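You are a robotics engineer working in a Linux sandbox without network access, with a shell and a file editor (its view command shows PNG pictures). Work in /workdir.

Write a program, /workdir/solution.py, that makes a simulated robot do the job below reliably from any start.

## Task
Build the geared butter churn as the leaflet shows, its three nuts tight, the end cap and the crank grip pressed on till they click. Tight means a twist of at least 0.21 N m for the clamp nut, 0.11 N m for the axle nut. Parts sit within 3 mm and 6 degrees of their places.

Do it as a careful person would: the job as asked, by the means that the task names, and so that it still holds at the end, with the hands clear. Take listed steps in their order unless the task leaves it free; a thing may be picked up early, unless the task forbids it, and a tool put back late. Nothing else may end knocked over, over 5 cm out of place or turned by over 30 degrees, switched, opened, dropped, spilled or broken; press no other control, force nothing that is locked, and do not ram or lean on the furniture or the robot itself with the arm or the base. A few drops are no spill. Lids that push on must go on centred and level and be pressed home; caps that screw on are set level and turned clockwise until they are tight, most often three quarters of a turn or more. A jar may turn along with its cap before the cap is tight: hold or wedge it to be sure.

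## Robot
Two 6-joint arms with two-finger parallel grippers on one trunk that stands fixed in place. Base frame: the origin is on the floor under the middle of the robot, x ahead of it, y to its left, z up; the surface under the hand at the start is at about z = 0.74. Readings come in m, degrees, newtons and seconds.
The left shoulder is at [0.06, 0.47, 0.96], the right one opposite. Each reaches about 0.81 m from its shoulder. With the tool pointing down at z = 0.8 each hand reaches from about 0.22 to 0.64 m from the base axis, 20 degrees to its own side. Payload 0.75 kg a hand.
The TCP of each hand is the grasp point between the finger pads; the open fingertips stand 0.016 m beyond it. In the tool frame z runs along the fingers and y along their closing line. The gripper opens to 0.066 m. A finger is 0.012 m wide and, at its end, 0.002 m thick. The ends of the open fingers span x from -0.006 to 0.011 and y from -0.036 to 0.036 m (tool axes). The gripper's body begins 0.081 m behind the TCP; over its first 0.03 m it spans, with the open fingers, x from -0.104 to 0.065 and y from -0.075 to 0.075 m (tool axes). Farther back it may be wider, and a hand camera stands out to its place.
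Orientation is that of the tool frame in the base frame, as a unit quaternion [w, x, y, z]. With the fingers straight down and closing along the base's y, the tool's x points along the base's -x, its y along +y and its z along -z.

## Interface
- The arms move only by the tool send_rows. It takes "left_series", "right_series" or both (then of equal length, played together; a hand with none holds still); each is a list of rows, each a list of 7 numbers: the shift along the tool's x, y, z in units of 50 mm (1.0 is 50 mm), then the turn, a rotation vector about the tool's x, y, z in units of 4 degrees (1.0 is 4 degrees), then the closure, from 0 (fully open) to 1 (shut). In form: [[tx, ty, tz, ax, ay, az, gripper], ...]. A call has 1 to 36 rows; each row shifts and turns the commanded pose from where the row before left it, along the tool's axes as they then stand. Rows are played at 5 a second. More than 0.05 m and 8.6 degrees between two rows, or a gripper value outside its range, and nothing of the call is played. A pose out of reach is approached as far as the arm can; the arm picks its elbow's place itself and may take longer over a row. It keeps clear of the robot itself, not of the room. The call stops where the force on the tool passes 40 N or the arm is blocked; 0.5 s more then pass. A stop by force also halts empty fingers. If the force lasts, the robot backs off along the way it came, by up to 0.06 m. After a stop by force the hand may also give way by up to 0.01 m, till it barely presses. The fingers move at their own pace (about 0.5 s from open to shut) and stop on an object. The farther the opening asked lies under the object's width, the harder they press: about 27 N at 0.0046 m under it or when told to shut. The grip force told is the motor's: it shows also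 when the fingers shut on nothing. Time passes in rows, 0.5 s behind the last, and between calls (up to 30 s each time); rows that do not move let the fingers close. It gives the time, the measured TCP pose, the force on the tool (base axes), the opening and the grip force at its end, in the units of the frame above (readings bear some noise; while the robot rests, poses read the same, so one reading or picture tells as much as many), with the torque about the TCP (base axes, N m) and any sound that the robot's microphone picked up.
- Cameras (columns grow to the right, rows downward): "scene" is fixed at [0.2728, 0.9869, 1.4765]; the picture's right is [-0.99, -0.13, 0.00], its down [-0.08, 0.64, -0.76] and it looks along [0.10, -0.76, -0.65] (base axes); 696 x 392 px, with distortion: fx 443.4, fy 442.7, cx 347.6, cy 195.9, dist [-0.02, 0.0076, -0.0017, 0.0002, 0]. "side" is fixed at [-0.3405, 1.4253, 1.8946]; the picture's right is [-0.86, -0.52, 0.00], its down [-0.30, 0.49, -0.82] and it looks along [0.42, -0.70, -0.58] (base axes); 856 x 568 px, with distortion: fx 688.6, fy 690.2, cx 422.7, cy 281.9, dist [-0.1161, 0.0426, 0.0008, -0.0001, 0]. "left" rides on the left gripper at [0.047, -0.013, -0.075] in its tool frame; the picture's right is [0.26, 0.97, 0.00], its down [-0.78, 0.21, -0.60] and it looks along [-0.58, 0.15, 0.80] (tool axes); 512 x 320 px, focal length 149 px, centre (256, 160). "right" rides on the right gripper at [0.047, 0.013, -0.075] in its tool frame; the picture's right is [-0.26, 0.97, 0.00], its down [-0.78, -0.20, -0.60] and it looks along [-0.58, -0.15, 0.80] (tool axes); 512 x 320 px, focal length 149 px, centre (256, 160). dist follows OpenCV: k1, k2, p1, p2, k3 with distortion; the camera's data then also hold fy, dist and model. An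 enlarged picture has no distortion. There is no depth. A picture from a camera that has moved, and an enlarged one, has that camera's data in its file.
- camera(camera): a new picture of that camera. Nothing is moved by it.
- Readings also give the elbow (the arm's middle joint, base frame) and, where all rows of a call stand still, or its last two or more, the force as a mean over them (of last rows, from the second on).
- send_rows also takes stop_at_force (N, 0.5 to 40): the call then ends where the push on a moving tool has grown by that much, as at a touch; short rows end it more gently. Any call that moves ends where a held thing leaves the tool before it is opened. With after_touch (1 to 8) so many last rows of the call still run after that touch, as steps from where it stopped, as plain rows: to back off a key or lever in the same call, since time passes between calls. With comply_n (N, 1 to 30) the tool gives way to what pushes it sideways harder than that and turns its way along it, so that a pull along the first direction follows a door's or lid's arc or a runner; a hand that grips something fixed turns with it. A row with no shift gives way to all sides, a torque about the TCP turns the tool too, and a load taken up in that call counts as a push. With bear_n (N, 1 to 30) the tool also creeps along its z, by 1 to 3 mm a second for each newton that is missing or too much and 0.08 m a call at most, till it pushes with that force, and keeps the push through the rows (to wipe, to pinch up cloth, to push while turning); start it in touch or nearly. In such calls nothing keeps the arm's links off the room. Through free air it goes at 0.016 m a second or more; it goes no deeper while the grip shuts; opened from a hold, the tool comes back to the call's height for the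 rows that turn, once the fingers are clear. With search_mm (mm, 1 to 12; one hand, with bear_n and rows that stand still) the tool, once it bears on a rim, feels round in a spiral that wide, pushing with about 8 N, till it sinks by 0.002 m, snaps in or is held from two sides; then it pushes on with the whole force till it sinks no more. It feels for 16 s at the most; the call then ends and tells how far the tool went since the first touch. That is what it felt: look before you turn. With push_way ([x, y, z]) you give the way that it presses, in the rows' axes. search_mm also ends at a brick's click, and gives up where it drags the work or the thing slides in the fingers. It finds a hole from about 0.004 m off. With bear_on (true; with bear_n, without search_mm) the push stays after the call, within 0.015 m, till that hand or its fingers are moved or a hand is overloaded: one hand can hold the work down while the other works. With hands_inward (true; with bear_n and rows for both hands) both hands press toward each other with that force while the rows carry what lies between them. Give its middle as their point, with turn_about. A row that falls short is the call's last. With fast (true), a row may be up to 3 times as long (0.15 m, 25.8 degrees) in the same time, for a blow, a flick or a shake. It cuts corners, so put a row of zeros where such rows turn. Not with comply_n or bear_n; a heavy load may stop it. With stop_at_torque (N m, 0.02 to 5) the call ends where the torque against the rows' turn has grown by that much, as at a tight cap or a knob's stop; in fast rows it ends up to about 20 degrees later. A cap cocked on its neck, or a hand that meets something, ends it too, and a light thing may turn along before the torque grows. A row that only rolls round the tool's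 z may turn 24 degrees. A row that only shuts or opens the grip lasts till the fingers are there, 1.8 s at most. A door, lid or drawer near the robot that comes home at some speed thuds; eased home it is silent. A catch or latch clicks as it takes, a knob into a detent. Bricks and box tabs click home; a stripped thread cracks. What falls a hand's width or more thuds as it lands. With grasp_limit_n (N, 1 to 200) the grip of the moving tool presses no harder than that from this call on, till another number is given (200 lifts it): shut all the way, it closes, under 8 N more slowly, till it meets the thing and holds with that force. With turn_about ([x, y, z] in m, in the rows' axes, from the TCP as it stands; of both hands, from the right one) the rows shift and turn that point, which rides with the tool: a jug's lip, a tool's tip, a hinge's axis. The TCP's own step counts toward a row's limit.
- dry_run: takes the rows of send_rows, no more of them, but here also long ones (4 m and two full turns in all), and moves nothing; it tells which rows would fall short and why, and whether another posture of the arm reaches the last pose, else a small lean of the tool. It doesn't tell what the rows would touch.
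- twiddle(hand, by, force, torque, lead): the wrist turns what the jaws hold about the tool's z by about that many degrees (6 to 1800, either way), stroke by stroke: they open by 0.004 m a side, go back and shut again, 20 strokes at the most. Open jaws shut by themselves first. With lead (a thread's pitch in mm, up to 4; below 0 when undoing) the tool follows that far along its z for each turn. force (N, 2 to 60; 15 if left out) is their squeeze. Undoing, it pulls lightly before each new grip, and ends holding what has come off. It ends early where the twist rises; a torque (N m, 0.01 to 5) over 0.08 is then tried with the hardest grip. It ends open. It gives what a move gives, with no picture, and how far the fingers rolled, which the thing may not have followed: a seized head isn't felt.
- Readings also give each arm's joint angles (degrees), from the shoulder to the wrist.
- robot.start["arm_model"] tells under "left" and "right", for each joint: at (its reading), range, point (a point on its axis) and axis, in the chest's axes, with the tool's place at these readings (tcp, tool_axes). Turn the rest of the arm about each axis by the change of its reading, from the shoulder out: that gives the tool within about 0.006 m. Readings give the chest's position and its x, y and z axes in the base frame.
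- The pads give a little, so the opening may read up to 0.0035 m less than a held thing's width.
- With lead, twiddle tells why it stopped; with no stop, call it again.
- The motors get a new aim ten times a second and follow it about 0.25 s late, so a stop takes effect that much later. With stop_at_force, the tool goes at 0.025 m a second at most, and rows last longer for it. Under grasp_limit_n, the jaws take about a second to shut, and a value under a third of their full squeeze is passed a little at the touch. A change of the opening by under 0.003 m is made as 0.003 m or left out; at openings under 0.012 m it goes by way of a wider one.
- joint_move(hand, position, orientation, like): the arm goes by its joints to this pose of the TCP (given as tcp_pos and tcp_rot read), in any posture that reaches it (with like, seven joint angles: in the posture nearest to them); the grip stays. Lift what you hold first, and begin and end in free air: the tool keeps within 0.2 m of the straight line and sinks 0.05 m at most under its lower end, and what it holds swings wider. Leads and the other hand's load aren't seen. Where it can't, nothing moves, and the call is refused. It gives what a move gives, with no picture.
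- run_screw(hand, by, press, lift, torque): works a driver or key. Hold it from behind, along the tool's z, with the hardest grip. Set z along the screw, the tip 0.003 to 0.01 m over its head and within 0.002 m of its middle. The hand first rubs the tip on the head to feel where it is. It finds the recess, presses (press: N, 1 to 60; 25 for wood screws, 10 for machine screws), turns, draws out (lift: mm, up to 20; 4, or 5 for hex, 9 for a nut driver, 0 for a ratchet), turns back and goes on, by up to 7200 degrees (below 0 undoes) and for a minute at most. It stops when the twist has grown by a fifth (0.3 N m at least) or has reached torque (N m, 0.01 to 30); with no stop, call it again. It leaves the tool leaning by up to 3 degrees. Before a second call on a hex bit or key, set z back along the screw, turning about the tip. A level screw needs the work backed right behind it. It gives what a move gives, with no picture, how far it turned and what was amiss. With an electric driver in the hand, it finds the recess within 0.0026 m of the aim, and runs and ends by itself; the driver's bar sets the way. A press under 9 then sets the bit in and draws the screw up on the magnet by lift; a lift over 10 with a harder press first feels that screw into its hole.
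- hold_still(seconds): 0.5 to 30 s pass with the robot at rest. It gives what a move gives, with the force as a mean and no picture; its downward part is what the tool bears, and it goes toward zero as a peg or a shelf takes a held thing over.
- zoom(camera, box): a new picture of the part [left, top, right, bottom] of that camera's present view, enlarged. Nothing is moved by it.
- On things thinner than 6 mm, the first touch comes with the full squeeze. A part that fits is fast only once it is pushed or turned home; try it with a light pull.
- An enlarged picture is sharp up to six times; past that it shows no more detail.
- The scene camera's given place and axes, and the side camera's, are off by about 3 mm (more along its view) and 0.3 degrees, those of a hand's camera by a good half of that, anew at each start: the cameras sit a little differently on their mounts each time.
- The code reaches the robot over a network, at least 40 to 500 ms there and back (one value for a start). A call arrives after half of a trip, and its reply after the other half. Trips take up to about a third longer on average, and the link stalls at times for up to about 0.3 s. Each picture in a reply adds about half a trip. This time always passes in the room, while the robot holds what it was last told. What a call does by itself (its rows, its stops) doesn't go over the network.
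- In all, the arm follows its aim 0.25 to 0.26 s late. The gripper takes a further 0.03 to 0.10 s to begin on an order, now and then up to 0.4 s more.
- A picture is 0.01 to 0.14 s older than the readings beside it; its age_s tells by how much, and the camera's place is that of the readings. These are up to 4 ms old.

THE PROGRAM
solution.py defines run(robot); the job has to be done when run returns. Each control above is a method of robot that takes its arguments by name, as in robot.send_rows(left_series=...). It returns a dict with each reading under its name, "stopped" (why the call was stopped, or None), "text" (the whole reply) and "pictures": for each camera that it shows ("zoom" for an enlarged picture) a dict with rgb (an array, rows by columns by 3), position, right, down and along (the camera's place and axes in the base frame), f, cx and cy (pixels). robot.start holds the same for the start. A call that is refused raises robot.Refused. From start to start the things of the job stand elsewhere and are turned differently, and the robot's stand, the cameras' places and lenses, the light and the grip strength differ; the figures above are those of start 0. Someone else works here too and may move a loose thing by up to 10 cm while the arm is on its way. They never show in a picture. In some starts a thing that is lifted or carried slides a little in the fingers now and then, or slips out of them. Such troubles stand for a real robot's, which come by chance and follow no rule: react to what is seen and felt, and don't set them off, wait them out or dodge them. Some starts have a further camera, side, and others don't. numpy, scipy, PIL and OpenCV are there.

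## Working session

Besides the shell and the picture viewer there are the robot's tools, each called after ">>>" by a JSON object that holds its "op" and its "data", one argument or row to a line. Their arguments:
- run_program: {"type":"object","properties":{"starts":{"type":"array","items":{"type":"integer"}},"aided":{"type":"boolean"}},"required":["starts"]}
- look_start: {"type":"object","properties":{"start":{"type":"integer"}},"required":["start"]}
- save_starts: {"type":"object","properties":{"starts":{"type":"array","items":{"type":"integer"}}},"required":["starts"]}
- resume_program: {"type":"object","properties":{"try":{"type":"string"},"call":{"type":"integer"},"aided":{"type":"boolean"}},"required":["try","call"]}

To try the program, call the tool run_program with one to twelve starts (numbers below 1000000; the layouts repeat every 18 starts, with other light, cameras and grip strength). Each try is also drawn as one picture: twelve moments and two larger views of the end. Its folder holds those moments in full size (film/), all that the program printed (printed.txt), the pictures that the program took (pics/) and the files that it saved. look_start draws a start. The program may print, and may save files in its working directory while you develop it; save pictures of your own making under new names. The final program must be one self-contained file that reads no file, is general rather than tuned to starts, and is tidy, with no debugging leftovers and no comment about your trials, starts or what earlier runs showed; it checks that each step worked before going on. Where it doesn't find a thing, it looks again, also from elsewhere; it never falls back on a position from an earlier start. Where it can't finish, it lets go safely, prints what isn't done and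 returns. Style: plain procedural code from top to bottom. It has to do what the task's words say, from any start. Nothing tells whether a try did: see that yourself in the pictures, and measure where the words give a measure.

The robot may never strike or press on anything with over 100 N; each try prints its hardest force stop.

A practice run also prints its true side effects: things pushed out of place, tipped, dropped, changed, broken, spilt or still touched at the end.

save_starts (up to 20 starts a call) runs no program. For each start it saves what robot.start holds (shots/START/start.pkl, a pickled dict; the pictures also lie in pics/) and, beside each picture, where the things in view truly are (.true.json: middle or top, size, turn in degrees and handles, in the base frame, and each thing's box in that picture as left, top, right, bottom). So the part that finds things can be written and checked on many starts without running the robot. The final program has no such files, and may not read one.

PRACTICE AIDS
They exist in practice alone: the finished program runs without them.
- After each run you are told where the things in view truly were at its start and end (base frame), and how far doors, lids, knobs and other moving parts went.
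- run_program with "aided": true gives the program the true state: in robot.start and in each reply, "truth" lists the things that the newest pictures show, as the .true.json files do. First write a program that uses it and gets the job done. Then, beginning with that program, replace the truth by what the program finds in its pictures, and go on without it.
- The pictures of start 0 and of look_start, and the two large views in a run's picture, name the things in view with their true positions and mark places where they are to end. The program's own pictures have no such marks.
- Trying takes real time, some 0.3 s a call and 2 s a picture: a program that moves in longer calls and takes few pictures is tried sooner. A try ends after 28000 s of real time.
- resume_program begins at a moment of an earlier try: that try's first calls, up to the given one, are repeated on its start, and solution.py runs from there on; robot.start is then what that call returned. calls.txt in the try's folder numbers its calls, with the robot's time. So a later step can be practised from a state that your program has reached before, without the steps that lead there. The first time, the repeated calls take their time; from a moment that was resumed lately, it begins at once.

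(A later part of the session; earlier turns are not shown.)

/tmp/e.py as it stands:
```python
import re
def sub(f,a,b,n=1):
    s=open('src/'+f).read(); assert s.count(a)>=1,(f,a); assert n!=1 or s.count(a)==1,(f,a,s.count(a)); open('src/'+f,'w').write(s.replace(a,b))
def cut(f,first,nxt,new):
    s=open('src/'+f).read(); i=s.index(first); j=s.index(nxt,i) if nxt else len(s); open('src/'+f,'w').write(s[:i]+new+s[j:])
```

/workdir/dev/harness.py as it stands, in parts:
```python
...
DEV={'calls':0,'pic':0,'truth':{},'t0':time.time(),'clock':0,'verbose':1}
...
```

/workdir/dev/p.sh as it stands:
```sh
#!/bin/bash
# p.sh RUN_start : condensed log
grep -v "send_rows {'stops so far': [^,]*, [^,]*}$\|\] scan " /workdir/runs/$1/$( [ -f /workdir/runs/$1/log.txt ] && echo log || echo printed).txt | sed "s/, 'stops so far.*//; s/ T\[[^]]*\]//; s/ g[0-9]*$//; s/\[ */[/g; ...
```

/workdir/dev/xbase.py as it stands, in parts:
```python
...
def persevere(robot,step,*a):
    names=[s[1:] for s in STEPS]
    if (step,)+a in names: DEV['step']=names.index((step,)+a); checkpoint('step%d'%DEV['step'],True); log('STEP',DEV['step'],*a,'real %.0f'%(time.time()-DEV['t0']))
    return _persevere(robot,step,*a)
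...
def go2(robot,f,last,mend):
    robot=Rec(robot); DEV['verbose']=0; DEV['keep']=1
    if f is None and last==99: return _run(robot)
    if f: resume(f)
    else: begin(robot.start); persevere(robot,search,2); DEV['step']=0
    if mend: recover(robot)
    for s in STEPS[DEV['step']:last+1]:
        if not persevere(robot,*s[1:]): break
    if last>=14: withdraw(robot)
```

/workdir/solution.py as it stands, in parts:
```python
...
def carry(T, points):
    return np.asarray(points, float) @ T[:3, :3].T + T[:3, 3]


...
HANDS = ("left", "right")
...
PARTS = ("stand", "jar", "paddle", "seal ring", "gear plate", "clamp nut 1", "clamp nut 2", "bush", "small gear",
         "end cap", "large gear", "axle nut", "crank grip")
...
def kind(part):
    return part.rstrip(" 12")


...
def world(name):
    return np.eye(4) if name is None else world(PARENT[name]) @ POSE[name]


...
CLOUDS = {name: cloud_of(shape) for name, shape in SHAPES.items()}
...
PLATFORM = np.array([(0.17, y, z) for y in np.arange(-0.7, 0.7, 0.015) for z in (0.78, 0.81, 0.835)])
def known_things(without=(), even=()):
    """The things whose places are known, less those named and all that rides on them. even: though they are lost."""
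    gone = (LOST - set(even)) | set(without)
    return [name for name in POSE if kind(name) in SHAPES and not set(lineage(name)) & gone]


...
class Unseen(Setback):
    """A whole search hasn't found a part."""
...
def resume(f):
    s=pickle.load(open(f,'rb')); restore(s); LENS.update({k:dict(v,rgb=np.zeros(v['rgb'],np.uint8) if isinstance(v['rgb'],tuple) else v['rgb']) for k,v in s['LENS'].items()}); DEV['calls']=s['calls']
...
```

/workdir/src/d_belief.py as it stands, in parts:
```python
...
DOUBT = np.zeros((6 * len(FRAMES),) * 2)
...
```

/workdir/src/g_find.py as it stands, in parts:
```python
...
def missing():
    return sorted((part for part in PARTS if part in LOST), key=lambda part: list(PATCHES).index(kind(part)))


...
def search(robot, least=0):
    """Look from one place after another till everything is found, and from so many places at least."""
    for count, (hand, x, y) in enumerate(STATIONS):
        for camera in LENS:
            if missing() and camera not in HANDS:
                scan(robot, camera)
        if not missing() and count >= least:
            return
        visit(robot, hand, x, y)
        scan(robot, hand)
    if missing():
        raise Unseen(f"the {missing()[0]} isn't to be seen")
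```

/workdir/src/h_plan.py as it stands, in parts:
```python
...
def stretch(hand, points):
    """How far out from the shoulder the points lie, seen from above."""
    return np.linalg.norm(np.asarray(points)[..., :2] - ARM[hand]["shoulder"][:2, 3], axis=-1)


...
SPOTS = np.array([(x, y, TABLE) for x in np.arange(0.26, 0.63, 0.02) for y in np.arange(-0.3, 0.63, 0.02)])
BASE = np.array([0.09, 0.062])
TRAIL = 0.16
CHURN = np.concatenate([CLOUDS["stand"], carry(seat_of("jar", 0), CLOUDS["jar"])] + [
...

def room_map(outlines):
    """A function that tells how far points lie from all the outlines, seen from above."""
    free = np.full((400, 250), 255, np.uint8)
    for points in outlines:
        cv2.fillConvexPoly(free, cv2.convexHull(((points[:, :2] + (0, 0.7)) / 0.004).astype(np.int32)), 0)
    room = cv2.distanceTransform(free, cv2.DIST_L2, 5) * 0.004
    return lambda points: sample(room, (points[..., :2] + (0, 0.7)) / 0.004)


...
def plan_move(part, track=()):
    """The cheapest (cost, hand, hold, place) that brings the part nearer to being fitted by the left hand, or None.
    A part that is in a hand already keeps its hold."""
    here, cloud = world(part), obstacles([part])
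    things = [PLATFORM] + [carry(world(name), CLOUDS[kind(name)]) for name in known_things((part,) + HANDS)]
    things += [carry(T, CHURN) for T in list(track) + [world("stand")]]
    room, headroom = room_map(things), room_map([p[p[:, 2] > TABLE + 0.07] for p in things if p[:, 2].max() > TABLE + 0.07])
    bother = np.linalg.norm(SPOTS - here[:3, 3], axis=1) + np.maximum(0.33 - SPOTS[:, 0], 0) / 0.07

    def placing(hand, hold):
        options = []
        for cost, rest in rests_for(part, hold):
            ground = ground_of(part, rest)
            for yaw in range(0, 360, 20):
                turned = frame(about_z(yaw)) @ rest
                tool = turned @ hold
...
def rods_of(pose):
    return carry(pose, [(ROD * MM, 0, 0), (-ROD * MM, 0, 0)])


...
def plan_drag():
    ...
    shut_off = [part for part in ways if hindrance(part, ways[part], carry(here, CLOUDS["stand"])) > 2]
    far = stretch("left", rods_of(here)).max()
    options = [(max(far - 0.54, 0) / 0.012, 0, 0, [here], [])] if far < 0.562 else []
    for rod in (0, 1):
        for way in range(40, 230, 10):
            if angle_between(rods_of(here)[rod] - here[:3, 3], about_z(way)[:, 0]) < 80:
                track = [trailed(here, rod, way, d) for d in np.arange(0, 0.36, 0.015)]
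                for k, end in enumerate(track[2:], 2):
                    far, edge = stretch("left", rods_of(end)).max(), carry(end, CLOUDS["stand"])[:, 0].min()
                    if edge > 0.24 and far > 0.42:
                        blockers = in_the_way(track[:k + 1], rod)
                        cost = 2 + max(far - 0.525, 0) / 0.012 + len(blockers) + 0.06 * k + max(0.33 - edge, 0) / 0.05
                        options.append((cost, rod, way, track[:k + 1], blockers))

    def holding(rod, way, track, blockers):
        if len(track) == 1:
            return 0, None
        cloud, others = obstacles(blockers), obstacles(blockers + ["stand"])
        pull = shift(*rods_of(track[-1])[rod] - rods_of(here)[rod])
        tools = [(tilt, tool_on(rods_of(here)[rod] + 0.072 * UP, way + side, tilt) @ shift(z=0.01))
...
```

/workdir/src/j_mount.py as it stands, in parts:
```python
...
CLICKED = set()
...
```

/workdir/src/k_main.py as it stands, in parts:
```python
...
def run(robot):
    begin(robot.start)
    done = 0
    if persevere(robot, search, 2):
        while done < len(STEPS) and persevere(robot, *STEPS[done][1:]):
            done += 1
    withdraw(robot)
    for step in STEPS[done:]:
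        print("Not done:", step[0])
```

```bash
cd /workdir && cat src/e_move.py; cat dev/t_cp.py; cat dev/t_edge.py; cat dev/mk.sh; cat dev/build.py
```

```text
# ---------------------------------------------------------------- room around the arm

TABLE = 0.74
FULL_OPENING = 0.066
HAND_BOXES = np.array([[(-33, -75, -122), (33, 75, -81)], [(-112, -25, -150), (0, 25, -81)],
                       [(0, -28, -105), (66, 28, -62)], [(-40, -38, -232), (40, 38, -120)]]) * MM
HAND_CORNERS = np.array([[box[k >> j & 1, j] for j in range(3)] for box in HAND_BOXES for k in range(8)])


def cloud_of(shape, spacing=5 * MM):
    """Points on the shape's edges, no nearer to each other than they need be."""
    ends = shape["edges"][:, :2]
    counts = (np.linalg.norm(ends[:, 1] - ends[:, 0], axis=1) / spacing).astype(int) + 2
    points = np.concatenate([np.linspace(a, b, n) for (a, b), n in zip(ends, counts)])
    return points[np.unique(np.round(points / spacing), axis=0, return_index=True)[1]]


CLOUDS = {name: cloud_of(shape) for name, shape in SHAPES.items()}
RADIUS = {name: np.hypot(*cloud[:, :2].T).max() for name, cloud in CLOUDS.items()}
HEIGHT = {name: shape["edges"][:, :2, 2].max() for name, shape in SHAPES.items()}
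PLATFORM = np.array([(0.17, y, z) for y in np.arange(-0.7, 0.7, 0.015) for z in (0.78, 0.81, 0.835)])


def known_things(without=(), even=()):
    """The things whose places are known, less those named and all that rides on them. even: though they are lost."""
    gone = (LOST - set(even)) | set(without)
    return [name for name in POSE if kind(name) in SHAPES and not set(lineage(name)) & gone]


def obstacles(without=()):
    things = known_things(tuple(without) + HANDS, even=["stand"])
    return np.concatenate([PLATFORM] + [carry(world(name), CLOUDS[kind(name)]) for name in things])


def tool_at(hand, q):
    return world(hand + " shoulder") @ chain(q + ARM[hand]["errors"])[0] @ POSE[hand]


def clearance(hand, q, opening, cloud, load=None):
    """About how far hand, forearm and load keep from the cloud and the table. load: (kind, pose in the hand)."""
    shoulder = world(hand + " shoulder")
    tool, _, joints = chain(q + ARM[hand]["errors"])
    tool, (elbow, wrist) = shoulder @ tool, carry(shoulder, joints[2:4])
    gaps = [0.06, carry(tool, HAND_CORNERS)[:, 2].min() - TABLE]
    p = carry(inverse(tool), cloud)
    p = p[np.einsum("ij,ij->i", p, p) < 0.27 ** 2]
    if len(p):
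        x, y, back = p[:, 0] / MM, (np.abs(p[:, 1]) - opening / 2) / MM, 16 - p[:, 2] / MM
        gaps.append(MM * np.max([-back, back - 97, -26 - x, x - 28, 0.94 * (-1.4 - 0.36 * back - x), 0.96 * (x - 8.7 - 0.29 * back),
                                 -y, y - 28, 0.92 * (y - 2 - 0.44 * back)], axis=0).min())
        gaps += [np.maximum(low - p, p - high).max(1).min() for low, high in HAND_BOXES]
    high = cloud[cloud[:, 2] > min(elbow[2], wrist[2]) - 0.1] - elbow
    if len(high):
        share = np.clip(high @ (wrist - elbow) / FOREARM ** 2, 0, 1)
        gaps.append(np.linalg.norm(high - share[:, None] * (wrist - elbow), axis=1).min() - 0.04)
    if load:
        name, pose = load[0], tool @ load[1]
        p = carry(inverse(pose), cloud)
        gaps.append(np.max([np.hypot(p[:, 0], p[:, 1]) - RADIUS[name], -p[:, 2], p[:, 2] - HEIGHT[name]], axis=0).min())
        gaps.append(carry(pose, CLOUDS[name])[:, 2].min() - TABLE)
    return min(gaps)


# ---------------------------------------------------------------- moving
# A joint rests off its command by a steady bias and, against its way, by its friction band. Both are added
# to what is sent, and the bias is corrected after each free move. Rows are steps from a command that can't be
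# read, so a miss too large for a bias means that the command is elsewhere than was thought.

BAND = np.array([0.25, 0.55, 0.33, 0.08, 0.06, 0.2])
MOST_BIAS = np.array([0.7, 1.8, 1.8, 1.2, 1.2, 0.7])
END_STOPS = np.array([[-173, -102, 12, -173, -103, -173], [173, 69.8, 175, 173, 124, 173]])
LEAST_STEP = np.array([0.25, 0.2, 0.25, 0, 0, 0])
HEARD = []


class Setback(Exception):
    """A step went wrong in a way that a fresh look and another try may mend."""


class Unseen(Setback):
    """A whole search hasn't found a part."""


def read_pose(reply, hand):
    w, x, y, z = reply[hand + "_tcp_rot"]
    return frame(Rotation.from_quat([x, y, z, w]).as_matrix(), reply[hand + "_tcp_pos"])


def take_readings(reply):
    for hand in HANDS:
        set_joints(hand, angles(inverse(ARM[hand]["shoulder"]) @ read_pose(reply, hand)))
        ARM[hand]["opening"] = reply[hand + "_gripper_width"]
    HEARD.append(reply.get("heard") or "")
    return reply


def take_over(hand):
    """After the robot has moved the arm by itself, its command is where the arm is."""
    ARM[hand]["aim"] = ARM[hand]["joints"]


def row_between(A, B, closure):
    step = inverse(A) @ B
    return [float(v) for v in np.r_[step[:3, 3] / 0.05, np.degrees(turn_of(step[:3, :3])) / 4, closure]]


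def rows_needed(a, b, stride=0.04):
    step = gap(chain(a)[0], chain(b)[0])
    return int(max(norm(step[:3]) / stride, np.degrees(norm(step[3:])) / 7.5, np.abs(a - b).max() / 9)) + 1


def play(robot, hand, goals, free=True, **options):
    """Take the joints through the goals, one to a row. free: nothing is touched, so the bias can be measured."""
    arm, rows = ARM[hand], []
    first, way = arm["joints"], np.zeros(6)
    for before, goal in zip([first] + list(goals), list(goals) + [goals[-1]]):
        step = goal - before
        way = np.where(step * way < 0, step, way + step)
        lead = arm["bias"] + BAND * np.clip(way / 0.2, -1, 1)
        aim = np.clip(goal + lead, *END_STOPS)
        poses = [chain(q)[0] for q in np.linspace(arm["aim"], aim, rows_needed(arm["aim"], aim, 0.047) + 1)]
        rows += [row_between(A, B, arm["closure"]) for A, B in zip(poses, poses[1:])]
        arm["aim"] = aim
    for k in range(0, len(rows), 36):
        reply = take_readings(robot.send_rows(**{hand + "_series": rows[k:k + 36]}, **options))
        if reply["stopped"]:
            take_over(hand)
            return reply
    if free:
        miss = aim - lead - arm["joints"]
        trust = np.where((np.abs(goals[-1] - first).max() > 10) | (np.abs(miss) > 0.45), 0.85, 0.45)
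        bias = arm["bias"] + trust * miss
        arm["bias"] = np.clip(bias, -MOST_BIAS, MOST_BIAS)
        arm["aim"] = aim + arm["bias"] - bias
    return reply


def move(robot, hand, goals):
    reply = play(robot, hand, goals)
    if reply["stopped"]:
        raise Setback(reply["stopped"])


def set_opening(robot, hand, opening, **options):
    ARM[hand]["closure"] = float(np.clip(1 - opening / FULL_OPENING, 0, 1))
    reply = take_readings(robot.send_rows(**{hand + "_series": [[0.0] * 6 + [ARM[hand]["closure"]]] * 2}, **options))
    if reply["stopped"]:
        take_over(hand)
    return reply


def within_reach(hand, T):
    """The joints for the pose, drawn in toward the shoulder as far as is needed."""
    inward = unit((ARM[hand]["shoulder"][:3, 3] - T[:3, 3]) * (1, 1, 0))
    for way in np.arange(0, 0.2, 0.002):
        q = joints_for(hand, shift(*inward * way) @ T)
        if q[2] > LOWEST[2] - 4:
            break
    return q


def line(hand, A, B, stride=0.02):
    step = gap(A, B)
    count = int(max(norm(step[:3]) / stride, np.degrees(norm(step[3:])) / 6)) + 1
    return [within_reach(hand, nudge(A, step * k / count)) for k in range(1, count + 1)]


def raised(T, height):
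    return shift(z=height) @ T


def rise(robot, hand, height):
    for _ in range(3):
        if world(hand)[2, 3] < height - 0.01:
            play(robot, hand, line(hand, world(hand), raised(world(hand), height - world(hand)[2, 3]), 0.012), False)


def held_by(hand):
    return next((part for part in PARTS if PARENT[part] == hand), None)


def route(hand, goal):
    """Up, across and down to the goal, no higher than is needed to pass well clear of everything."""
    here, cloud, part = world(hand), obstacles(), held_by(hand)
    load = part and (kind(part), POSE[part])
    choices = []
    for height in np.arange(min(here[2, 3], goal[2, 3]), 1.13, 0.025):
        up = line(hand, here, raised(here, max(height - here[2, 3], 0)), 0.03)
        down = line(hand, goal, raised(goal, max(height - goal[2, 3], 0)), 0.025)[::-1] + [within_reach(hand, goal)]
        count = rows_needed(up[-1], down[0], 0.033)
        across = list(np.linspace(up[-1], down[0], count + 1)[1:])
        room = min(clearance(hand, q, ARM[hand]["opening"], cloud, load) for q in across[:-1] or across)
        choices.append((min(room, 0.024) - 0.01 * height, up + up[-1:] + across + down))
        if room > 0.024:
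            break
    return max(choices, key=lambda choice: choice[0])[1]


def travel(robot, hand, goal):
    move(robot, hand, route(hand, goal))


def glide(hand, goal, point=(0, 0, 0), stride=0.012):
    """A straight way to the pose. Joints that would hardly move stay put, and the wrist brings the point into line."""
    path, q = line(hand, world(hand), goal, stride), ARM[hand]["joints"]
    stay = np.abs(path[-1] - q) < LEAST_STEP
    trim = np.where(stay, q - path[-1], 0)
    _, axes, points = chain(path[-1] + ARM[hand]["errors"])
    arms = carry(inverse(world(hand + " shoulder")) @ goal, point) - points
    J = np.c_[np.cross(axes, arms) / (0.2 * MM, 0.2 * MM, 2 * MM), axes / np.radians([0.3, 0.3, 0.1])].T
    trim[3:] = np.linalg.lstsq(J[:, 3:], -J @ trim, rcond=None)[0]
    return [np.where(stay, q, p + trim) for p in path]


def settle(robot, hand, goal, tolerance=0.6 * MM, point=(0, 0, 0)):
    """Go the short way to the pose, and correct till the point, which rides with the tool, is over its place."""
    for _ in range(5):
        move(robot, hand, glide(hand, goal, point))
        miss = carry(goal, point) - carry(world(hand), point)
        if norm(miss[:2]) < tolerance and abs(miss[2]) < tolerance + 1.0 * MM:
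            break


def park(robot, hand):
    rest = frame(about_z(25 * SIDE[hand]) @ DOWN, (0.33, 0.63 * SIDE[hand], 1.03))
    if norm(gap(world(hand), rest)[:3]) > 0.06:
        travel(robot, hand, rest)


def make_way(robot, hand):
    park(robot, HANDS[hand == "left"])


def roll(robot, hand, degrees, pace=23.5, **options):
    """Turn the last joint alone."""
    arm, count = ARM[hand], int(abs(degrees) / pace) + 1
    rows = [[0.0] * 5 + [float(degrees / count / 4), arm["closure"]]] * count
    arm["aim"] = arm["aim"] + (0, 0, 0, 0, 0, degrees)
    reply = take_readings(robot.send_rows(**{hand + "_series": rows}, **options))
    if reply["stopped"]:
        take_over(hand)
    return reply
# plan simulation from a checkpoint
import os,sys; os.makedirs('/tmp/fake',exist_ok=True); F=[os.path.abspath(f) for f in sys.argv[1:]]; os.chdir('/tmp/fake')
exec(open('/workdir/solution.py').read())
def mv(part,out,keep=()):
    p=plan_move(part,keep)
    if not p: out.append('NOMOVE '+part); return False
    c,hand,hold,place=p; out.append('%s:%s%.0f/%.0f>(%.2f,%.2f)c%.1f'%(part,hand[0],tl(world(part)@hold),tl(place@hold),*place[:2,3],c)); put(part,None,place,spread_of(1,1)); return True
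for f in F:
    resume(f); out=[]; t0=time.time()
    for k in range(4):
        p=plan_drag()
        if not p: out.append('NODRAG'); break
        c,rod,way,track,bl,tool=p; d=0.015*(len(track)-1)
        for b in bl+[h for h in hemmed_in(track[-1]) if h not in bl]: mv(b,out,track)
        if tool is None: break
        out.append('DRAG way%d d%.2f t%.0f c%.1f ->(%.2f,%.2f,%.0f) far%.3f'%(way,d,tl(tool),c,*track[-1][:2,3],heading(track[-1][:3,0]),stretch('left',rods_of(track[-1])).max()))
        put('stand',None,track[-1],spread_of(1,1)); out.append('|')
    out.append('||')
    for part in PARTS[1:]:
        for k in range(4):
            p=plan_mount(part,(38 if part=='jar' else 20) if k<2 else 90)
            if p and (p[0]<4 or k>=2) or not mv(part,out): break
        if not p: p=plan_mount(part)
        if not p: out.append('FAIL '+part); p=(0,np.eye(4),0)
        elif p[0]>2.5: out.append('[%s t%.0f c%.1f]'%(part,tl(world(part)@p[1]),p[0]))
        put(part,SEATS[part][0],seat_of(part,p[2]),spread_of(1,1))
    print('%.0fs'%(time.time()-t0),' '.join(out),flush=True)
import os,sys; os.chdir('/tmp/fake')
exec(open('/workdir/solution.py').read()); sys.path.insert(0,'/workdir/dev')
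from lib0 import sheet
GROUND=np.stack(np.meshgrid(np.arange(0.1,1.0,0.005),np.arange(-0.9,0.95,0.005),[TABLE],indexing="ij"),-1)[:,:,0]
ims=[]
for s in range(18):
    st=pickle.load(open(f'/workdir/shots/{s}/start.pkl','rb')); pic=as_picture(st['pictures']['scene'])
    im=np.ascontiguousarray(from_above(pic,pic['rgb'])[::-1,::-1]).astype(np.uint8)
    for x in (0.2,0.3): im[int((1.0-x)/0.005)-1,::3]=(255,255,0)
    cv2.putText(im,str(s),(3,14),0,0.5,(0,255,255),1); ims.append(im)
sheet(ims,'/tmp/a.png',4)
#!/bin/bash
# usage: mk.sh 'go(robot, ...)'
cd /workdir; (cat dev/xbase.py; cat dev/extra.py 2>/dev/null; echo "def run(robot): ${1:-go(robot)}") > /tmp/x.py; python3 dev/build.py /tmp/x.py
import glob,sys
src=''.join(open(f).read() for f in sorted(glob.glob('/workdir/src/[a-z]*_*.py')))
if len(sys.argv)>1: src+='\n\n'+open('/workdir/dev/harness.py').read()+'\n'+open(sys.argv[1]).read()
compile(src,'solution.py','exec'); open('/workdir/solution.py','w').write(src); print(len(src.splitlines()),'lines')
```

```bash
cd /workdir && ls runs | tail -30; cat > /tmp/t1.py <<'E'
import os,sys,glob; os.chdir('/tmp/fake')
exec(open('/workdir/solution.py').read())
for f in sorted(glob.glob('/workdir/runs/03[57]_start*/cp/step0.pkl')):
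    resume(f)
    xs=sorted((carry(world(p),CLOUDS[kind(p)])[:,0].min(),p) for p in PARTS)
    ys=[carry(world(p),CLOUDS[kind(p)])[:,1] for p in PARTS]
    s=int(f.split('start')[1].split('/')[0])
    print(s,s%18,' '.join('%.3f %s;'%x for x in xs[:3]),'y %.2f %.2f'%(min(y.min() for y in ys),max(y.max() for y in ys)))
E
mkdir -p /tmp/fake; python3 /tmp/t1.py; rm -f /tmp/a.png; python3 dev/t_edge.py
```

```text
032_start20
032_start21
033_start19
033_start20
033_start21
034_start22
034_start23
034_start24
034_start25
034_start26
034_start27
035_start28
035_start29
035_start30
035_start31
035_start32
035_start33
036_start29
037_start34
037_start35
037_start36
037_start37
037_start38
037_start39
037_start40
037_start41
037_start42
037_start43
037_start44
037_start45
28 10 0.267 clamp nut 2; 0.275 axle nut; 0.298 end cap; y -0.36 0.43
29 11 0.243 large gear; 0.250 clamp nut 1; 0.269 seal ring; y -0.37 0.45
30 12 0.257 clamp nut 2; 0.296 large gear; 0.303 seal ring; y -0.29 0.56
31 13 0.228 large gear; 0.240 seal ring; 0.240 bush; y -0.50 0.46
32 14 0.333 crank grip; 0.340 end cap; 0.362 paddle; y -0.39 0.59
33 15 0.256 crank grip; 0.288 clamp nut 2; 0.323 seal ring; y -0.41 0.44
34 16 0.259 seal ring; 0.279 large gear; 0.291 crank grip; y -0.32 0.50
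35 17 0.301 bush; 0.312 clamp nut 2; 0.340 seal ring; y -0.38 0.45
36 0 0.274 axle nut; 0.280 small gear; 0.300 clamp nut 1; y -0.30 0.62
37 1 0.308 large gear; 0.317 seal ring; 0.376 small gear; y -0.45 0.48
38 2 0.248 large gear; 0.292 small gear; 0.302 bush; y -0.26 0.57
39 3 0.230 bush; 0.271 crank grip; 0.282 seal ring; y -0.28 0.64
40 4 0.345 seal ring; 0.346 clamp nut 2; 0.346 crank grip; y -0.39 0.41
41 5 0.250 large gear; 0.254 end cap; 0.258 seal ring; y -0.34 0.41
42 6 0.267 axle nut; 0.273 clamp nut 1; 0.308 large gear; y -0.41 0.50
43 7 0.282 large gear; 0.294 paddle; 0.316 bush; y -0.34 0.56
44 8 0.214 bush; 0.258 large gear; 0.290 small gear; y -0.35 0.43
45 9 0.305 large gear; 0.341 paddle; 0.346 bush; y -0.27 0.52
```

View /tmp/a.png

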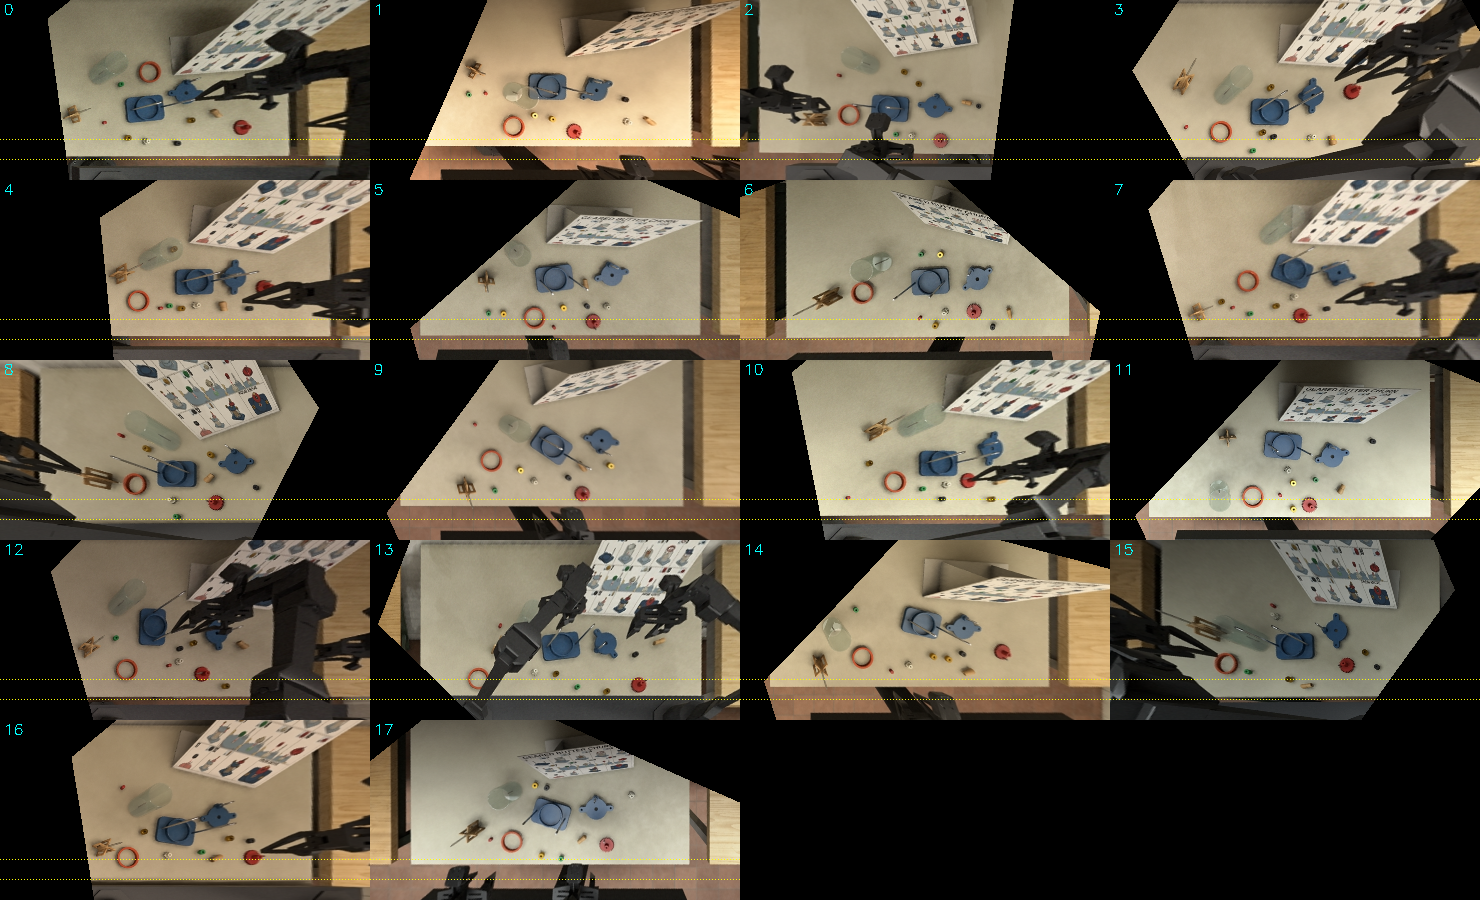

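```bash
cd /workdir && cp -r src bak/src_ctx8a && cp solution.py /tmp/old_solution.py && cat > /tmp/ed1.py <<'E'
exec(open('/tmp/e.py').read())
sub('src/h_plan.py','''BASE = np.array([0.09, 0.062])
''','''TABLE_TOP = {"edge": 0.0, "end": 0.68}
BASE = np.array([0.09, 0.062])
''')
sub('src/h_plan.py','''def room_map(outlines):''','''def off_the_table():
    """Outlines of the floor in front of the table and beside it."""
    edge, end = TABLE_TOP["edge"], TABLE_TOP["end"]
    return [np.array([(x, y, 0) for x in xs for y in ys]) for xs, ys in (((0, edge), (-0.7, 0.9)), ((0, 1), (end, 0.9)))]


def room_map(outlines):''')
sub('src/h_plan.py','''    things = [PLATFORM] + [carry(world(name), CLOUDS[kind(name)]) for name in known_things((part,) + HANDS)]
''','''    things = off_the_table() + [PLATFORM] + [carry(world(name), CLOUDS[kind(name)]) for name in known_things((part,) + HANDS)]
''')
sub('src/h_plan.py','''np.maximum(0.33 - SPOTS[:, 0], 0) / 0.07''','''np.maximum(TABLE_TOP["edge"] + 0.11 - SPOTS[:, 0], 0) / 0.07''')
sub('src/h_plan.py','''                    far, edge = stretch("left", rods_of(end)).max(), carry(end, CLOUDS["stand"])[:, 0].min()
                    if edge > 0.24 and far > 0.42:''','''                    far, margin = stretch("left", rods_of(end)).max(), carry(end, CLOUDS["stand"])[:, 0].min() - TABLE_TOP["edge"]
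                    if margin > 0 and far > 0.42:''')
sub('src/h_plan.py','''max(0.33 - edge, 0) / 0.05''','''max(0.07 - margin, 0) / 0.05''')
sub('src/g_find.py','''        raise Unseen(f"the {missing()[0]} isn't to be seen")
''','''        raise Unseen(f"the {missing()[0]} isn't to be seen")


def survey(robot):
    """Find all the parts. The table is trusted no nearer to the robot than they have been laid out."""
    search(robot, 2)
    TABLE_TOP["edge"] = min(carry(world(part), CLOUDS[kind(part)])[:, 0].min() for part in PARTS) - 0.015
''')
sub('src/k_main.py','persevere(robot, search, 2)','persevere(robot, survey)')
sub('dev/xbase.py',"persevere(robot,search,2)","persevere(robot,survey)")
E
python3 /tmp/ed1.py; grep -n "def checkpoint" -A22 dev/harness.py
```

```text
49:def checkpoint(tag,quiet=False):
50-    s=state(); s['calls']=DEV['calls']; s['LENS']={k:dict(v,slopes={},rgb=v['rgb'].shape) for k,v in LENS.items()}; os.makedirs('cp',exist_ok=True); pickle.dump(s,open('cp/%s.pkl'%tag,'wb'))
51-    if not quiet: log('CHECKPOINT',tag)
52-def _saving(f):
53-    def g(*a,**k):
54-        if DEV.get('keep'): checkpoint(DEV['calls'],True)
55-        return f(*a,**k)
56-    return g
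57-travel=_saving(travel); set_opening=_saving(set_opening)
58-def resume(f):
59-    s=pickle.load(open(f,'rb')); restore(s); LENS.update({k:dict(v,rgb=np.zeros(v['rgb'],np.uint8) if isinstance(v['rgb'],tuple) else v['rgb']) for k,v in s['LENS'].items()}); DEV['calls']=s['calls']
60-_examine=examine
61-def examine(name,pics,extra=0.0):
62-    T=world(name); f=_examine(name,pics,extra)
63-    if np.ndim(extra):
64-        if f['match']>DEV['worth']+0.04: vlog('    wide m%.2f'%f['match'],(gap(T,f['pose'])*U6).round(1))
65-        return f
66-    DEV['worth']=f['worth']; show(name,pics,f)
67-    (log if DEV['verbose'] else vlog)(' o%d'%DEV['pic'],pics[0]['camera'],name,'m%.2f'%f['match'],'n%d'%f['seen'],'z%.1f'%(pics[0]['f']/LENS[pics[0]['camera']]['f']),'d',(gap(T,f['pose'])*U6).round(1),'s%.0f'%((f['match']-f['worth'])/0.004))
68-    return f
69-def tell(*names):
70-    for t in DEV['truth'] or []:
71-        n=_N.get(t['name'],t['name'])Traceback (most recent call last):
  File "/tmp/ed1.py", line 2, in <module>
    sub('src/h_plan.py','''BASE = np.array([0.09, 0.062])
    ~~~^^^^^^^^^^^^^^^^^^^^^^^^^^^^^^^^^^^^^^^^^^^^^^^^^^
    ''','''TABLE_TOP = {"edge": 0.0, "end": 0.68}
    ^^^^^^^^^^^^^^^^^^^^^^^^^^^^^^^^^^^^^^^^^^^^^
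    BASE = np.array([0.09, 0.062])
    ^^^^^^^^^^^^^^^^^^^^^^^^^^^^^^
    ''')
    ^^^^
  File "<string>", line 3, in sub
FileNotFoundError: [Errno 2] No such file or directory: 'src/src/h_plan.py'
```

```bash
cd /workdir && cat /tmp/e.py; sed -i "s#'src/#'#; s#'dev/xbase#'../dev/xbase#" /tmp/ed1.py && python3 /tmp/ed1.py; sed -n 1,48p dev/harness.py
```

```text
import re
def sub(f,a,b,n=1):
    s=open('src/'+f).read(); assert s.count(a)>=1,(f,a); assert n!=1 or s.count(a)==1,(f,a,s.count(a)); open('src/'+f,'w').write(s.replace(a,b))
def cut(f,first,nxt,new):
    s=open('src/'+f).read(); i=s.index(first); j=s.index(nxt,i) if nxt else len(s); open('src/'+f,'w').write(s[:i]+new+s[j:])
import pickle, os, sys, traceback
from PIL import Image as _I
np.set_printoptions(suppress=True,linewidth=220,precision=2)
U6=np.array([1e3,1e3,1e3,57.3,57.3,57.3]); _N={'churn stand':'stand','churn jar':'jar','churn paddle':'paddle','shaft bush':'bush'}
DEV={'calls':0,'pic':0,'truth':{},'t0':time.time(),'clock':0,'verbose':1}
def truth_poses(truth):
    out={}; k=0
    for t in truth or []:
        n=_N.get(t['name'],t['name'])
        if n=='clamp nut': k+=1; n+=' %d'%k
        c=np.array(t['centre']); R=about_z(t['yaw'])
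        if n=='crank grip' and t['tilt']>45: R=R@about_y(-87); c=c-R[:,2]*0.024
        else: c[2]=t['foot_top_z'][0]
        if n=='gear plate': c-=R[:,1]*0.009
        out[n]=frame(R,c)
    return out
def vlog(*a):
    with open('v.txt','a') as f: print('[%d %.0fs]'%(DEV['calls'],DEV['clock']),*a,file=f)
def log(*a): print('[%d %.0fs]'%(DEV['calls'],DEV['clock']),*a,flush=True); vlog(*a)
class Rec:
    def __init__(s,r): s.r=r; s.start=r.start; s.Refused=r.Refused; DEV['truth']=r.start.get('truth')
    def __getattr__(s,k):
        f=getattr(s.r,k)
        def g(**kw):
            r=f(**kw); DEV['calls']+=1; DEV['clock']=r.get('clock',DEV['clock'])
            if 'left_ft_force' in r:
                DEV['last']=r
                if k=='send_rows' and not r['stopped'] and DEV.get('loads'):
                    h='left' if 'left_series' in kw else 'right'
                    open('loads.txt','a').write(' '.join('%.4f'%v for v in np.r_[DEV['calls'],h=='left',ARM[h]['aim'],angles(inverse(ARM[h]['shoulder'])@read_pose(r,h)),r[h+'_ft_force'],r[h+'_torque']])+'\n')
            if r.get('truth'): DEV['truth']=r['truth']
            odd={a:str(b)[:75] for a,b in r.items() if not a.startswith(('left','right','chest','stopped ')) and a not in('clock','text','pictures','truth','stops so far') and b}
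            if odd: (vlog if 'torque grew' in str(odd) else log)(k,odd)
            return r
        return g
def show(name,pics,found):
    DEV['pic']+=1; p=pics[0]; im=np.clip(p['rgb']*1.25,0,255).astype(np.uint8)
    for m in found['views'][:1]:
        uv,_=on_picture(m,found['pose'])
        for (u,v),w in zip(np.round(uv).astype(int),m['weight']):
            if 0<=v<im.shape[0] and 0<=u<im.shape[1]: im[v,u]=(0,255,255) if w>0.6 else (255,0,255)
    s='%d %s %.2f'%(DEV['pic'],name,found['match']); cv2.putText(im,s,(3,14),0,0.5,(0,0,0),3); cv2.putText(im,s,(3,14),0,0.5,(255,255,255),1)
    _I.fromarray(im).save('o%03d.jpg'%DEV['pic'],quality=92)
    if DEV.get('keep',0)>1 or found['match']<0.45: pickle.dump(dict(name=name,pics=[{k:v for k,v in q.items() if k!='slopes'} for q in pics],state=state(),pose=found['pose']),open('o%03d.pkl'%DEV['pic'],'wb'))
def state(): return pickle.loads(pickle.dumps(dict(PARENT=PARENT,POSE=POSE,ARM=ARM,LOST=LOST,CLICKED=CLICKED,DOUBT=DOUBT.copy(),step=DEV.get('step'))))
def restore(s):
    for k in ('PARENT','POSE','ARM','LOST','CLICKED'): globals()[k].clear(); globals()[k].update(s[k])
    DOUBT[:]=s['DOUBT']; DEV['step']=s.get('step')
```

```bash
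cd /workdir && python3 - <<'E'
s=open('dev/harness.py').read()
s=s.replace("CLICKED=CLICKED,DOUBT","CLICKED=CLICKED,TABLE_TOP=TABLE_TOP,DOUBT")
s=s.replace("    DOUBT[:]=s['DOUBT']; DEV['step']=s.get('step')","    DOUBT[:]=s['DOUBT']; DEV['step']=s.get('step')\n    TABLE_TOP.update(s.get('TABLE_TOP') or {'edge':min(carry(world(p),CLOUDS[kind(p)])[:,0].min() for p in PARTS)-0.015})")
open('dev/harness.py','w').write(s)
E
dev/mk.sh; L=$(ls runs/03[57]_start*/cp/step0.pkl); A=$(echo "$L" | head -9); B=$(echo "$L" | tail -9); (OMP_NUM_THREADS=1 python3 dev/t_cp.py $A > /tmp/pa.txt 2>&1 & OMP_NUM_THREADS=1 python3 dev/t_cp.py $B > /tmp/pb.txt 2>&1; wait); cat /tmp/pa.txt /tmp/pb.txt | nl -v28
```

```text
2291 lines
    28	14s seal ring:l0/0>(0.42,0.42)c0.4 bush:l0/0>(0.54,0.38)c0.5 DRAG way110 d0.21 t20 c5.7 ->(0.41,0.17,104) far0.525 | || gear plate:r10/10>(0.48,-0.04)c4.1 [gear plate t20 c3.2] clamp nut 2:r0/0>(0.32,0.02)c1.3 large gear:r0/0>(0.36,-0.00)c1.9 crank grip:r44/-43>(0.34,0.02)c5.2
    29	8s DRAG way120 d0.22 t20 c5.4 ->(0.49,0.28,111) far0.525 | || gear plate:r44/44>(0.32,0.18)c5.6 axle nut:r0/0>(0.32,0.02)c0.9 crank grip:r44/-42>(0.36,0.04)c4.7
    30	22s end cap:l0/0>(0.44,0.38)c0.4 small gear:l0/0>(0.52,0.44)c0.5 axle nut:l0/0>(0.58,0.48)c0.6 DRAG way190 d0.15 t20 c5.1 ->(0.42,0.17,5) far0.522 | || gear plate:r0/0>(0.44,-0.10)c5.8 [gear plate t20 c2.9] clamp nut 1:l20/20>(0.54,0.30)c1.4 clamp nut 2:r0/0>(0.32,0.02)c1.2 crank grip:r0/0>(0.36,0.03)c10.1 crank grip:l44/-43>(0.42,0.36)c3.8
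    31	22s small gear:l0/0>(0.50,0.38)c0.3 clamp nut 1:l0/0>(0.40,0.48)c1.9 clamp nut 2:l0/0>(0.58,0.38)c0.5 DRAG way130 d0.16 t20 c5.4 ->(0.37,0.14,-62) far0.523 | || gear plate:r0/0>(0.34,-0.06)c1.8 large gear:r0/0>(0.30,-0.02)c1.6 axle nut:r0/0>(0.28,-0.02)c1.4 crank grip:r44/-43>(0.30,0.00)c5.1
    32	7s jar:l10/10>(0.52,0.58)c0.6 bush:l10/10>(0.40,0.46)c1.5 DRAG way100 d0.34 t30 c7.0 ->(0.56,0.39,97) far0.526 | || gear plate:r38/38>(0.46,0.08)c8.0 [gear plate t10 c2.7] clamp nut 1:l10/10>(0.48,0.16)c0.7 clamp nut 2:l20/20>(0.46,0.14)c1.6 large gear:r20/20>(0.40,0.06)c1.9 axle nut:r20/20>(0.40,0.06)c1.8 crank grip:r-40/47>(0.46,0.12)c4.6
    33	19s jar:l0/0>(0.44,0.50)c0.4 bush:l0/0>(0.56,0.58)c0.5 small gear:l20/20>(0.56,0.30)c2.4 end cap:l44/44>(0.36,0.62)c3.6 DRAG way100 d0.18 t20 c5.3 ->(0.44,0.19,-83) far0.525 | || gear plate:r10/10>(0.40,-0.02)c1.8 clamp nut 1:r0/0>(0.36,0.00)c1.4 large gear:r0/0>(0.34,0.02)c0.9 axle nut:r0/0>(0.34,0.02)c0.9 crank grip:l0/0>(0.38,0.01)c10.0 crank grip:l44/-42>(0.44,0.38)c3.9
    34	20s clamp nut 1:l20/20>(0.50,0.42)c1.1 small gear:l0/0>(0.42,0.38)c0.5 DRAG way110 d0.09 t20 c5.0 ->(0.43,0.18,93) far0.519 | || gear plate:r10/10>(0.42,-0.08)c6.8 [gear plate t20 c3.0] clamp nut 2:r10/10>(0.32,0.04)c1.2 large gear:r0/0>(0.32,0.02)c1.0 axle nut:r0/0>(0.34,0.02)c1.0 crank grip:r44/-43>(0.34,0.02)c4.7
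    35	11s jar:l10/10>(0.58,0.54)c1.2 paddle:l0/0>(0.40,0.44)c0.2 end cap:l0/0>(0.40,0.56)c0.4 DRAG way90 d0.32 t20 c6.3 ->(0.55,0.35,88) far0.523 | || gear plate:r49/49>(0.42,0.14)c4.7 clamp nut 1:l38/38>(0.48,0.16)c3.2 small gear:r20/20>(0.40,0.06)c1.5 large gear:r10/10>(0.36,0.04)c1.6 axle nut:l44/44>(0.46,0.18)c4.1 crank grip:r44/-43>(0.40,0.08)c4.4
    36	10s small gear:l0/0>(0.44,0.46)c0.4 || gear plate:l30/30>(0.58,0.54)c4.3 large gear:r0/0>(0.36,-0.00)c1.4 crank grip:r0/0>(0.36,0.02)c10.5 crank grip:l44/-43>(0.46,0.40)c4.0
    37	12s jar:l0/0>(0.42,0.50)c0.4 end cap:l0/0>(0.56,0.52)c0.2 DRAG way110 d0.24 t20 c6.4 ->(0.51,0.30,105) far0.520 | || gear plate:r20/20>(0.48,-0.04)c8.6 gear plate:l38/38>(0.42,0.52)c4.9 small gear:r10/10>(0.36,0.04)c1.5 axle nut:r20/20>(0.40,0.06)c1.5 crank grip:r-40/47>(0.46,0.12)c5.4
    38	11s clamp nut 1:l20/20>(0.54,0.38)c1.8 bush:l0/0>(0.36,0.04)c0.4 || gear plate:l30/30>(0.44,0.44)c4.4 clamp nut 2:l20/20>(0.58,0.38)c1.9 axle nut:r0/0>(0.32,0.02)c0.9 crank grip:r44/-43>(0.36,0.04)c4.7
    39	18s clamp nut 1:l0/0>(0.34,0.02)c0.8 clamp nut 2:l0/0>(0.40,0.50)c1.0 axle nut:l0/0>(0.46,0.54)c0.5 || [gear plate t20 c3.7] large gear:r0/0>(0.32,0.00)c0.8 crank grip:r0/0>(0.30,0.04)c10.2 crank grip:r44/-43>(0.32,0.02)c4.1
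    40	11s jar:l0/0>(0.58,0.50)c0.7 seal ring:l0/0>(0.44,0.52)c0.7 clamp nut 1:l38/38>(0.50,0.62)c3.7 bush:l0/0>(0.42,0.38)c0.9 end cap:l0/0>(0.44,0.62)c0.9 DRAG way100 d0.21 t20 c7.2 ->(0.46,0.20,98) far0.534 | || gear plate:r20/20>(0.48,-0.00)c3.7 large gear:r10/10>(0.40,0.02)c3.1 axle nut:r10/10>(0.38,0.04)c2.4 crank grip:r-40/48>(0.38,0.06)c6.3
    41	16s crank grip:r0/0>(0.28,0.01)c12.2 clamp nut 2:l0/0>(0.40,0.44)c0.3 DRAG way120 d0.18 t20 c5.9 ->(0.44,0.19,-68) far0.531 | || gear plate:r0/0>(0.46,-0.02)c5.3 small gear:r10/10>(0.36,0.04)c1.3 large gear:r10/10>(0.38,0.02)c2.0 axle nut:r20/20>(0.36,0.04)c1.4 crank grip:r44/-43>(0.36,0.04)c4.2
    42	9s seal ring:l0/0>(0.58,0.46)c0.4 NOMOVE bush DRAG way120 d0.22 t30 c6.1 ->(0.41,0.19,-67) far0.515 | bush:l49/49>(0.44,0.36)c7.0 || gear plate:r10/10>(0.46,-0.02)c3.3 clamp nut 2:r44/44>(0.38,0.02)c4.6 large gear:r10/10>(0.34,0.02)c1.1 axle nut:r0/0>(0.32,0.02)c1.2 crank grip:r-40/46>(0.36,0.04)c4.9
    43	8s seal ring:l0/0>(0.52,0.50)c0.4 DRAG way100 d0.27 t20 c5.4 ->(0.52,0.31,94) far0.522 | || jar:l44/44>(0.50,0.12)c3.7 gear plate:r0/0>(0.46,-0.06)c3.8 axle nut:r10/10>(0.36,0.04)c1.0 crank grip:r44/-43>(0.38,0.06)c4.8
    44	16s seal ring:l0/0>(0.54,0.40)c0.5 clamp nut 2:l20/20>(0.58,0.52)c1.3 DRAG way80 d0.15 t20 c4.8 ->(0.45,0.19,-96) far0.519 | || gear plate:r0/0>(0.34,-0.04)c2.6 clamp nut 1:r10/10>(0.32,-0.00)c1.1 axle nut:r0/0>(0.32,0.02)c0.5 crank grip:l44/-43>(0.46,0.38)c3.3
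    45	10s jar:l20/20>(0.52,0.54)c1.6 seal ring:l0/0>(0.38,0.24)c1.4 end cap:l20/20>(0.40,0.06)c1.6 DRAG way100 d0.32 t38 c9.4 ->(0.57,0.36,94) far0.548 | || gear plate:r44/44>(0.50,0.08)c4.5 clamp nut 2:r0/0>(0.34,0.02)c1.8 axle nut:l20/20>(0.40,0.10)c1.0 crank grip:r10/10>(0.40,0.05)c10.6 crank grip:l44/-43>(0.40,0.26)c3.3
```

```bash
cd /workdir && sed 's#/workdir/solution.py#/tmp/old_solution.py#' dev/t_cp.py > /tmp/t_cp_old.py && python3 /tmp/t_cp_old.py runs/037_start45/cp/step0.pkl runs/037_start40/cp/step0.pkl; dev/p.sh 037_start45 150 | head -30
```

```text
10s jar:l20/20>(0.52,0.54)c1.6 seal ring:l0/0>(0.32,0.22)c0.5 end cap:l20/20>(0.38,0.06)c1.5 DRAG way100 d0.32 t38 c9.4 ->(0.57,0.36,94) far0.548 | || gear plate:r0/0>(0.30,0.02)c2.7 clamp nut 2:r0/0>(0.32,0.02)c0.5 axle nut:r10/10>(0.36,0.04)c0.6 crank grip:r0/0>(0.36,0.03)c9.5 crank grip:l44/-43>(0.34,0.20)c3.2
13s jar:l0/0>(0.58,0.50)c0.7 seal ring:l0/0>(0.38,0.40)c0.3 clamp nut 1:l38/38>(0.46,0.58)c3.6 bush:l0/0>(0.38,0.58)c0.6 end cap:l0/0>(0.34,0.30)c0.5 DRAG way100 d0.21 t20 c7.0 ->(0.46,0.20,98) far0.534 | || gear plate:r0/0>(0.28,-0.04)c2.6 large gear:r0/0>(0.32,0.02)c0.6 axle nut:r0/0>(0.32,0.02)c0.5 crank grip:r-40/48>(0.38,0.06)c5.4
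[57 60s] surveyed []
[57 60s] STEP 0 real 135
[74 90s] took left jar tilt 19 in hand [1.9 4.9 1.6 -1.9 -1.3 2.6] w3.4
[83 104s] set down jar [3.3 0.2 -0. 0. 0. -1.8] [523. 540.] err [-5. -7. -0.] yaw 1/-114 tilt 0/0
[98 125s] took left seal ring tilt 1 in hand [2.2 -0.2 0.4 -0.6 -0.1 -0.3] w8.4
[106 135s] set down seal ring [-0.4 2.3 0. -0. -0. 0.1] [320. 222.] err [-4. 2. -0.] yaw -37/-153 tilt 0/0
[121 155s] took left end cap tilt 8 in hand [-0.1 -0. -0.9 -0.8 -0.6 1.7] w14.9
[129 168s] set down end cap [3. 0.5 0. 0. 0. -0. ] [383. 601.] err [-8. -1. 1.] yaw 19/-81 tilt 0/0
[162 211s] dragged 100 315 mm [9.5 -229.3 0.2 -0. -0. -15.6] [582. 130.] err [-0. -1. -3.] yaw 78/-101 tilt 0/0
[197 253s] dragged 110 240 mm [-1.1 3.9 0. 0. -0. -0.9] [529. 359.] err [-2. 0. -3.] yaw 102/-78 tilt 0/0
[197 253s] STEP 1 jar real 331
[210 270s] took left jar tilt -1 in hand [1.5 0.9 -0.4 -0.3 -0.2 0.4] w2.8
[226 289s] lower jar from 12.0 [0.2 0.5 -0.6 -0.2 0.1 0.1] F[-10.0, 0.9, -2.1] w2.8
[230 293s] seated jar [0.5 -0.1 -0.4] 0.2 deg err [-2. 1. -3.] yaw -38/-158 tilt 0/0
[230 293s] STEP 2 paddle real 370
[245 311s] took left paddle tilt -1 in hand [0.6 -0.6 0.3 0.3 -0.3 0.2] w6.8
[266 334s] lower paddle from 40.0 [1.4 -0.4 0.4 -0.1 -0.5 0. ] F[-2.7, 0.4, 4.9] w6.8
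[270 339s] seated paddle [-0. -0. 0.] 0.2 deg err [-2. 1. -3.] yaw 82/81 tilt 0/0
[270 339s] STEP 3 seal ring real 417
[282 356s] took left seal ring tilt -1 in hand [-0. -0.5 -0.1 -0. -0.4 -0.5] w8.4
[283 358s] send_rows {'stopped': 'stopped in row 6 (left hand): the held thing left the tool; the commanded p', 'heard': 'thud'}
Setback: stopped in row 6 (left hand): the held thing left the tool; the commanded pose is now the measured one
[283 358s] RECOVER
[284 360s] send_rows {'heard': 'thud, thud, thud'}
Setback: the seal ring isn't to be seen
[408 486s] RECOVER
Setback: the seal ring isn't to be seen
[531 611s] RECOVER
Setback: the seal ring isn't to be seen
Not done: the seal ring on the jar
```

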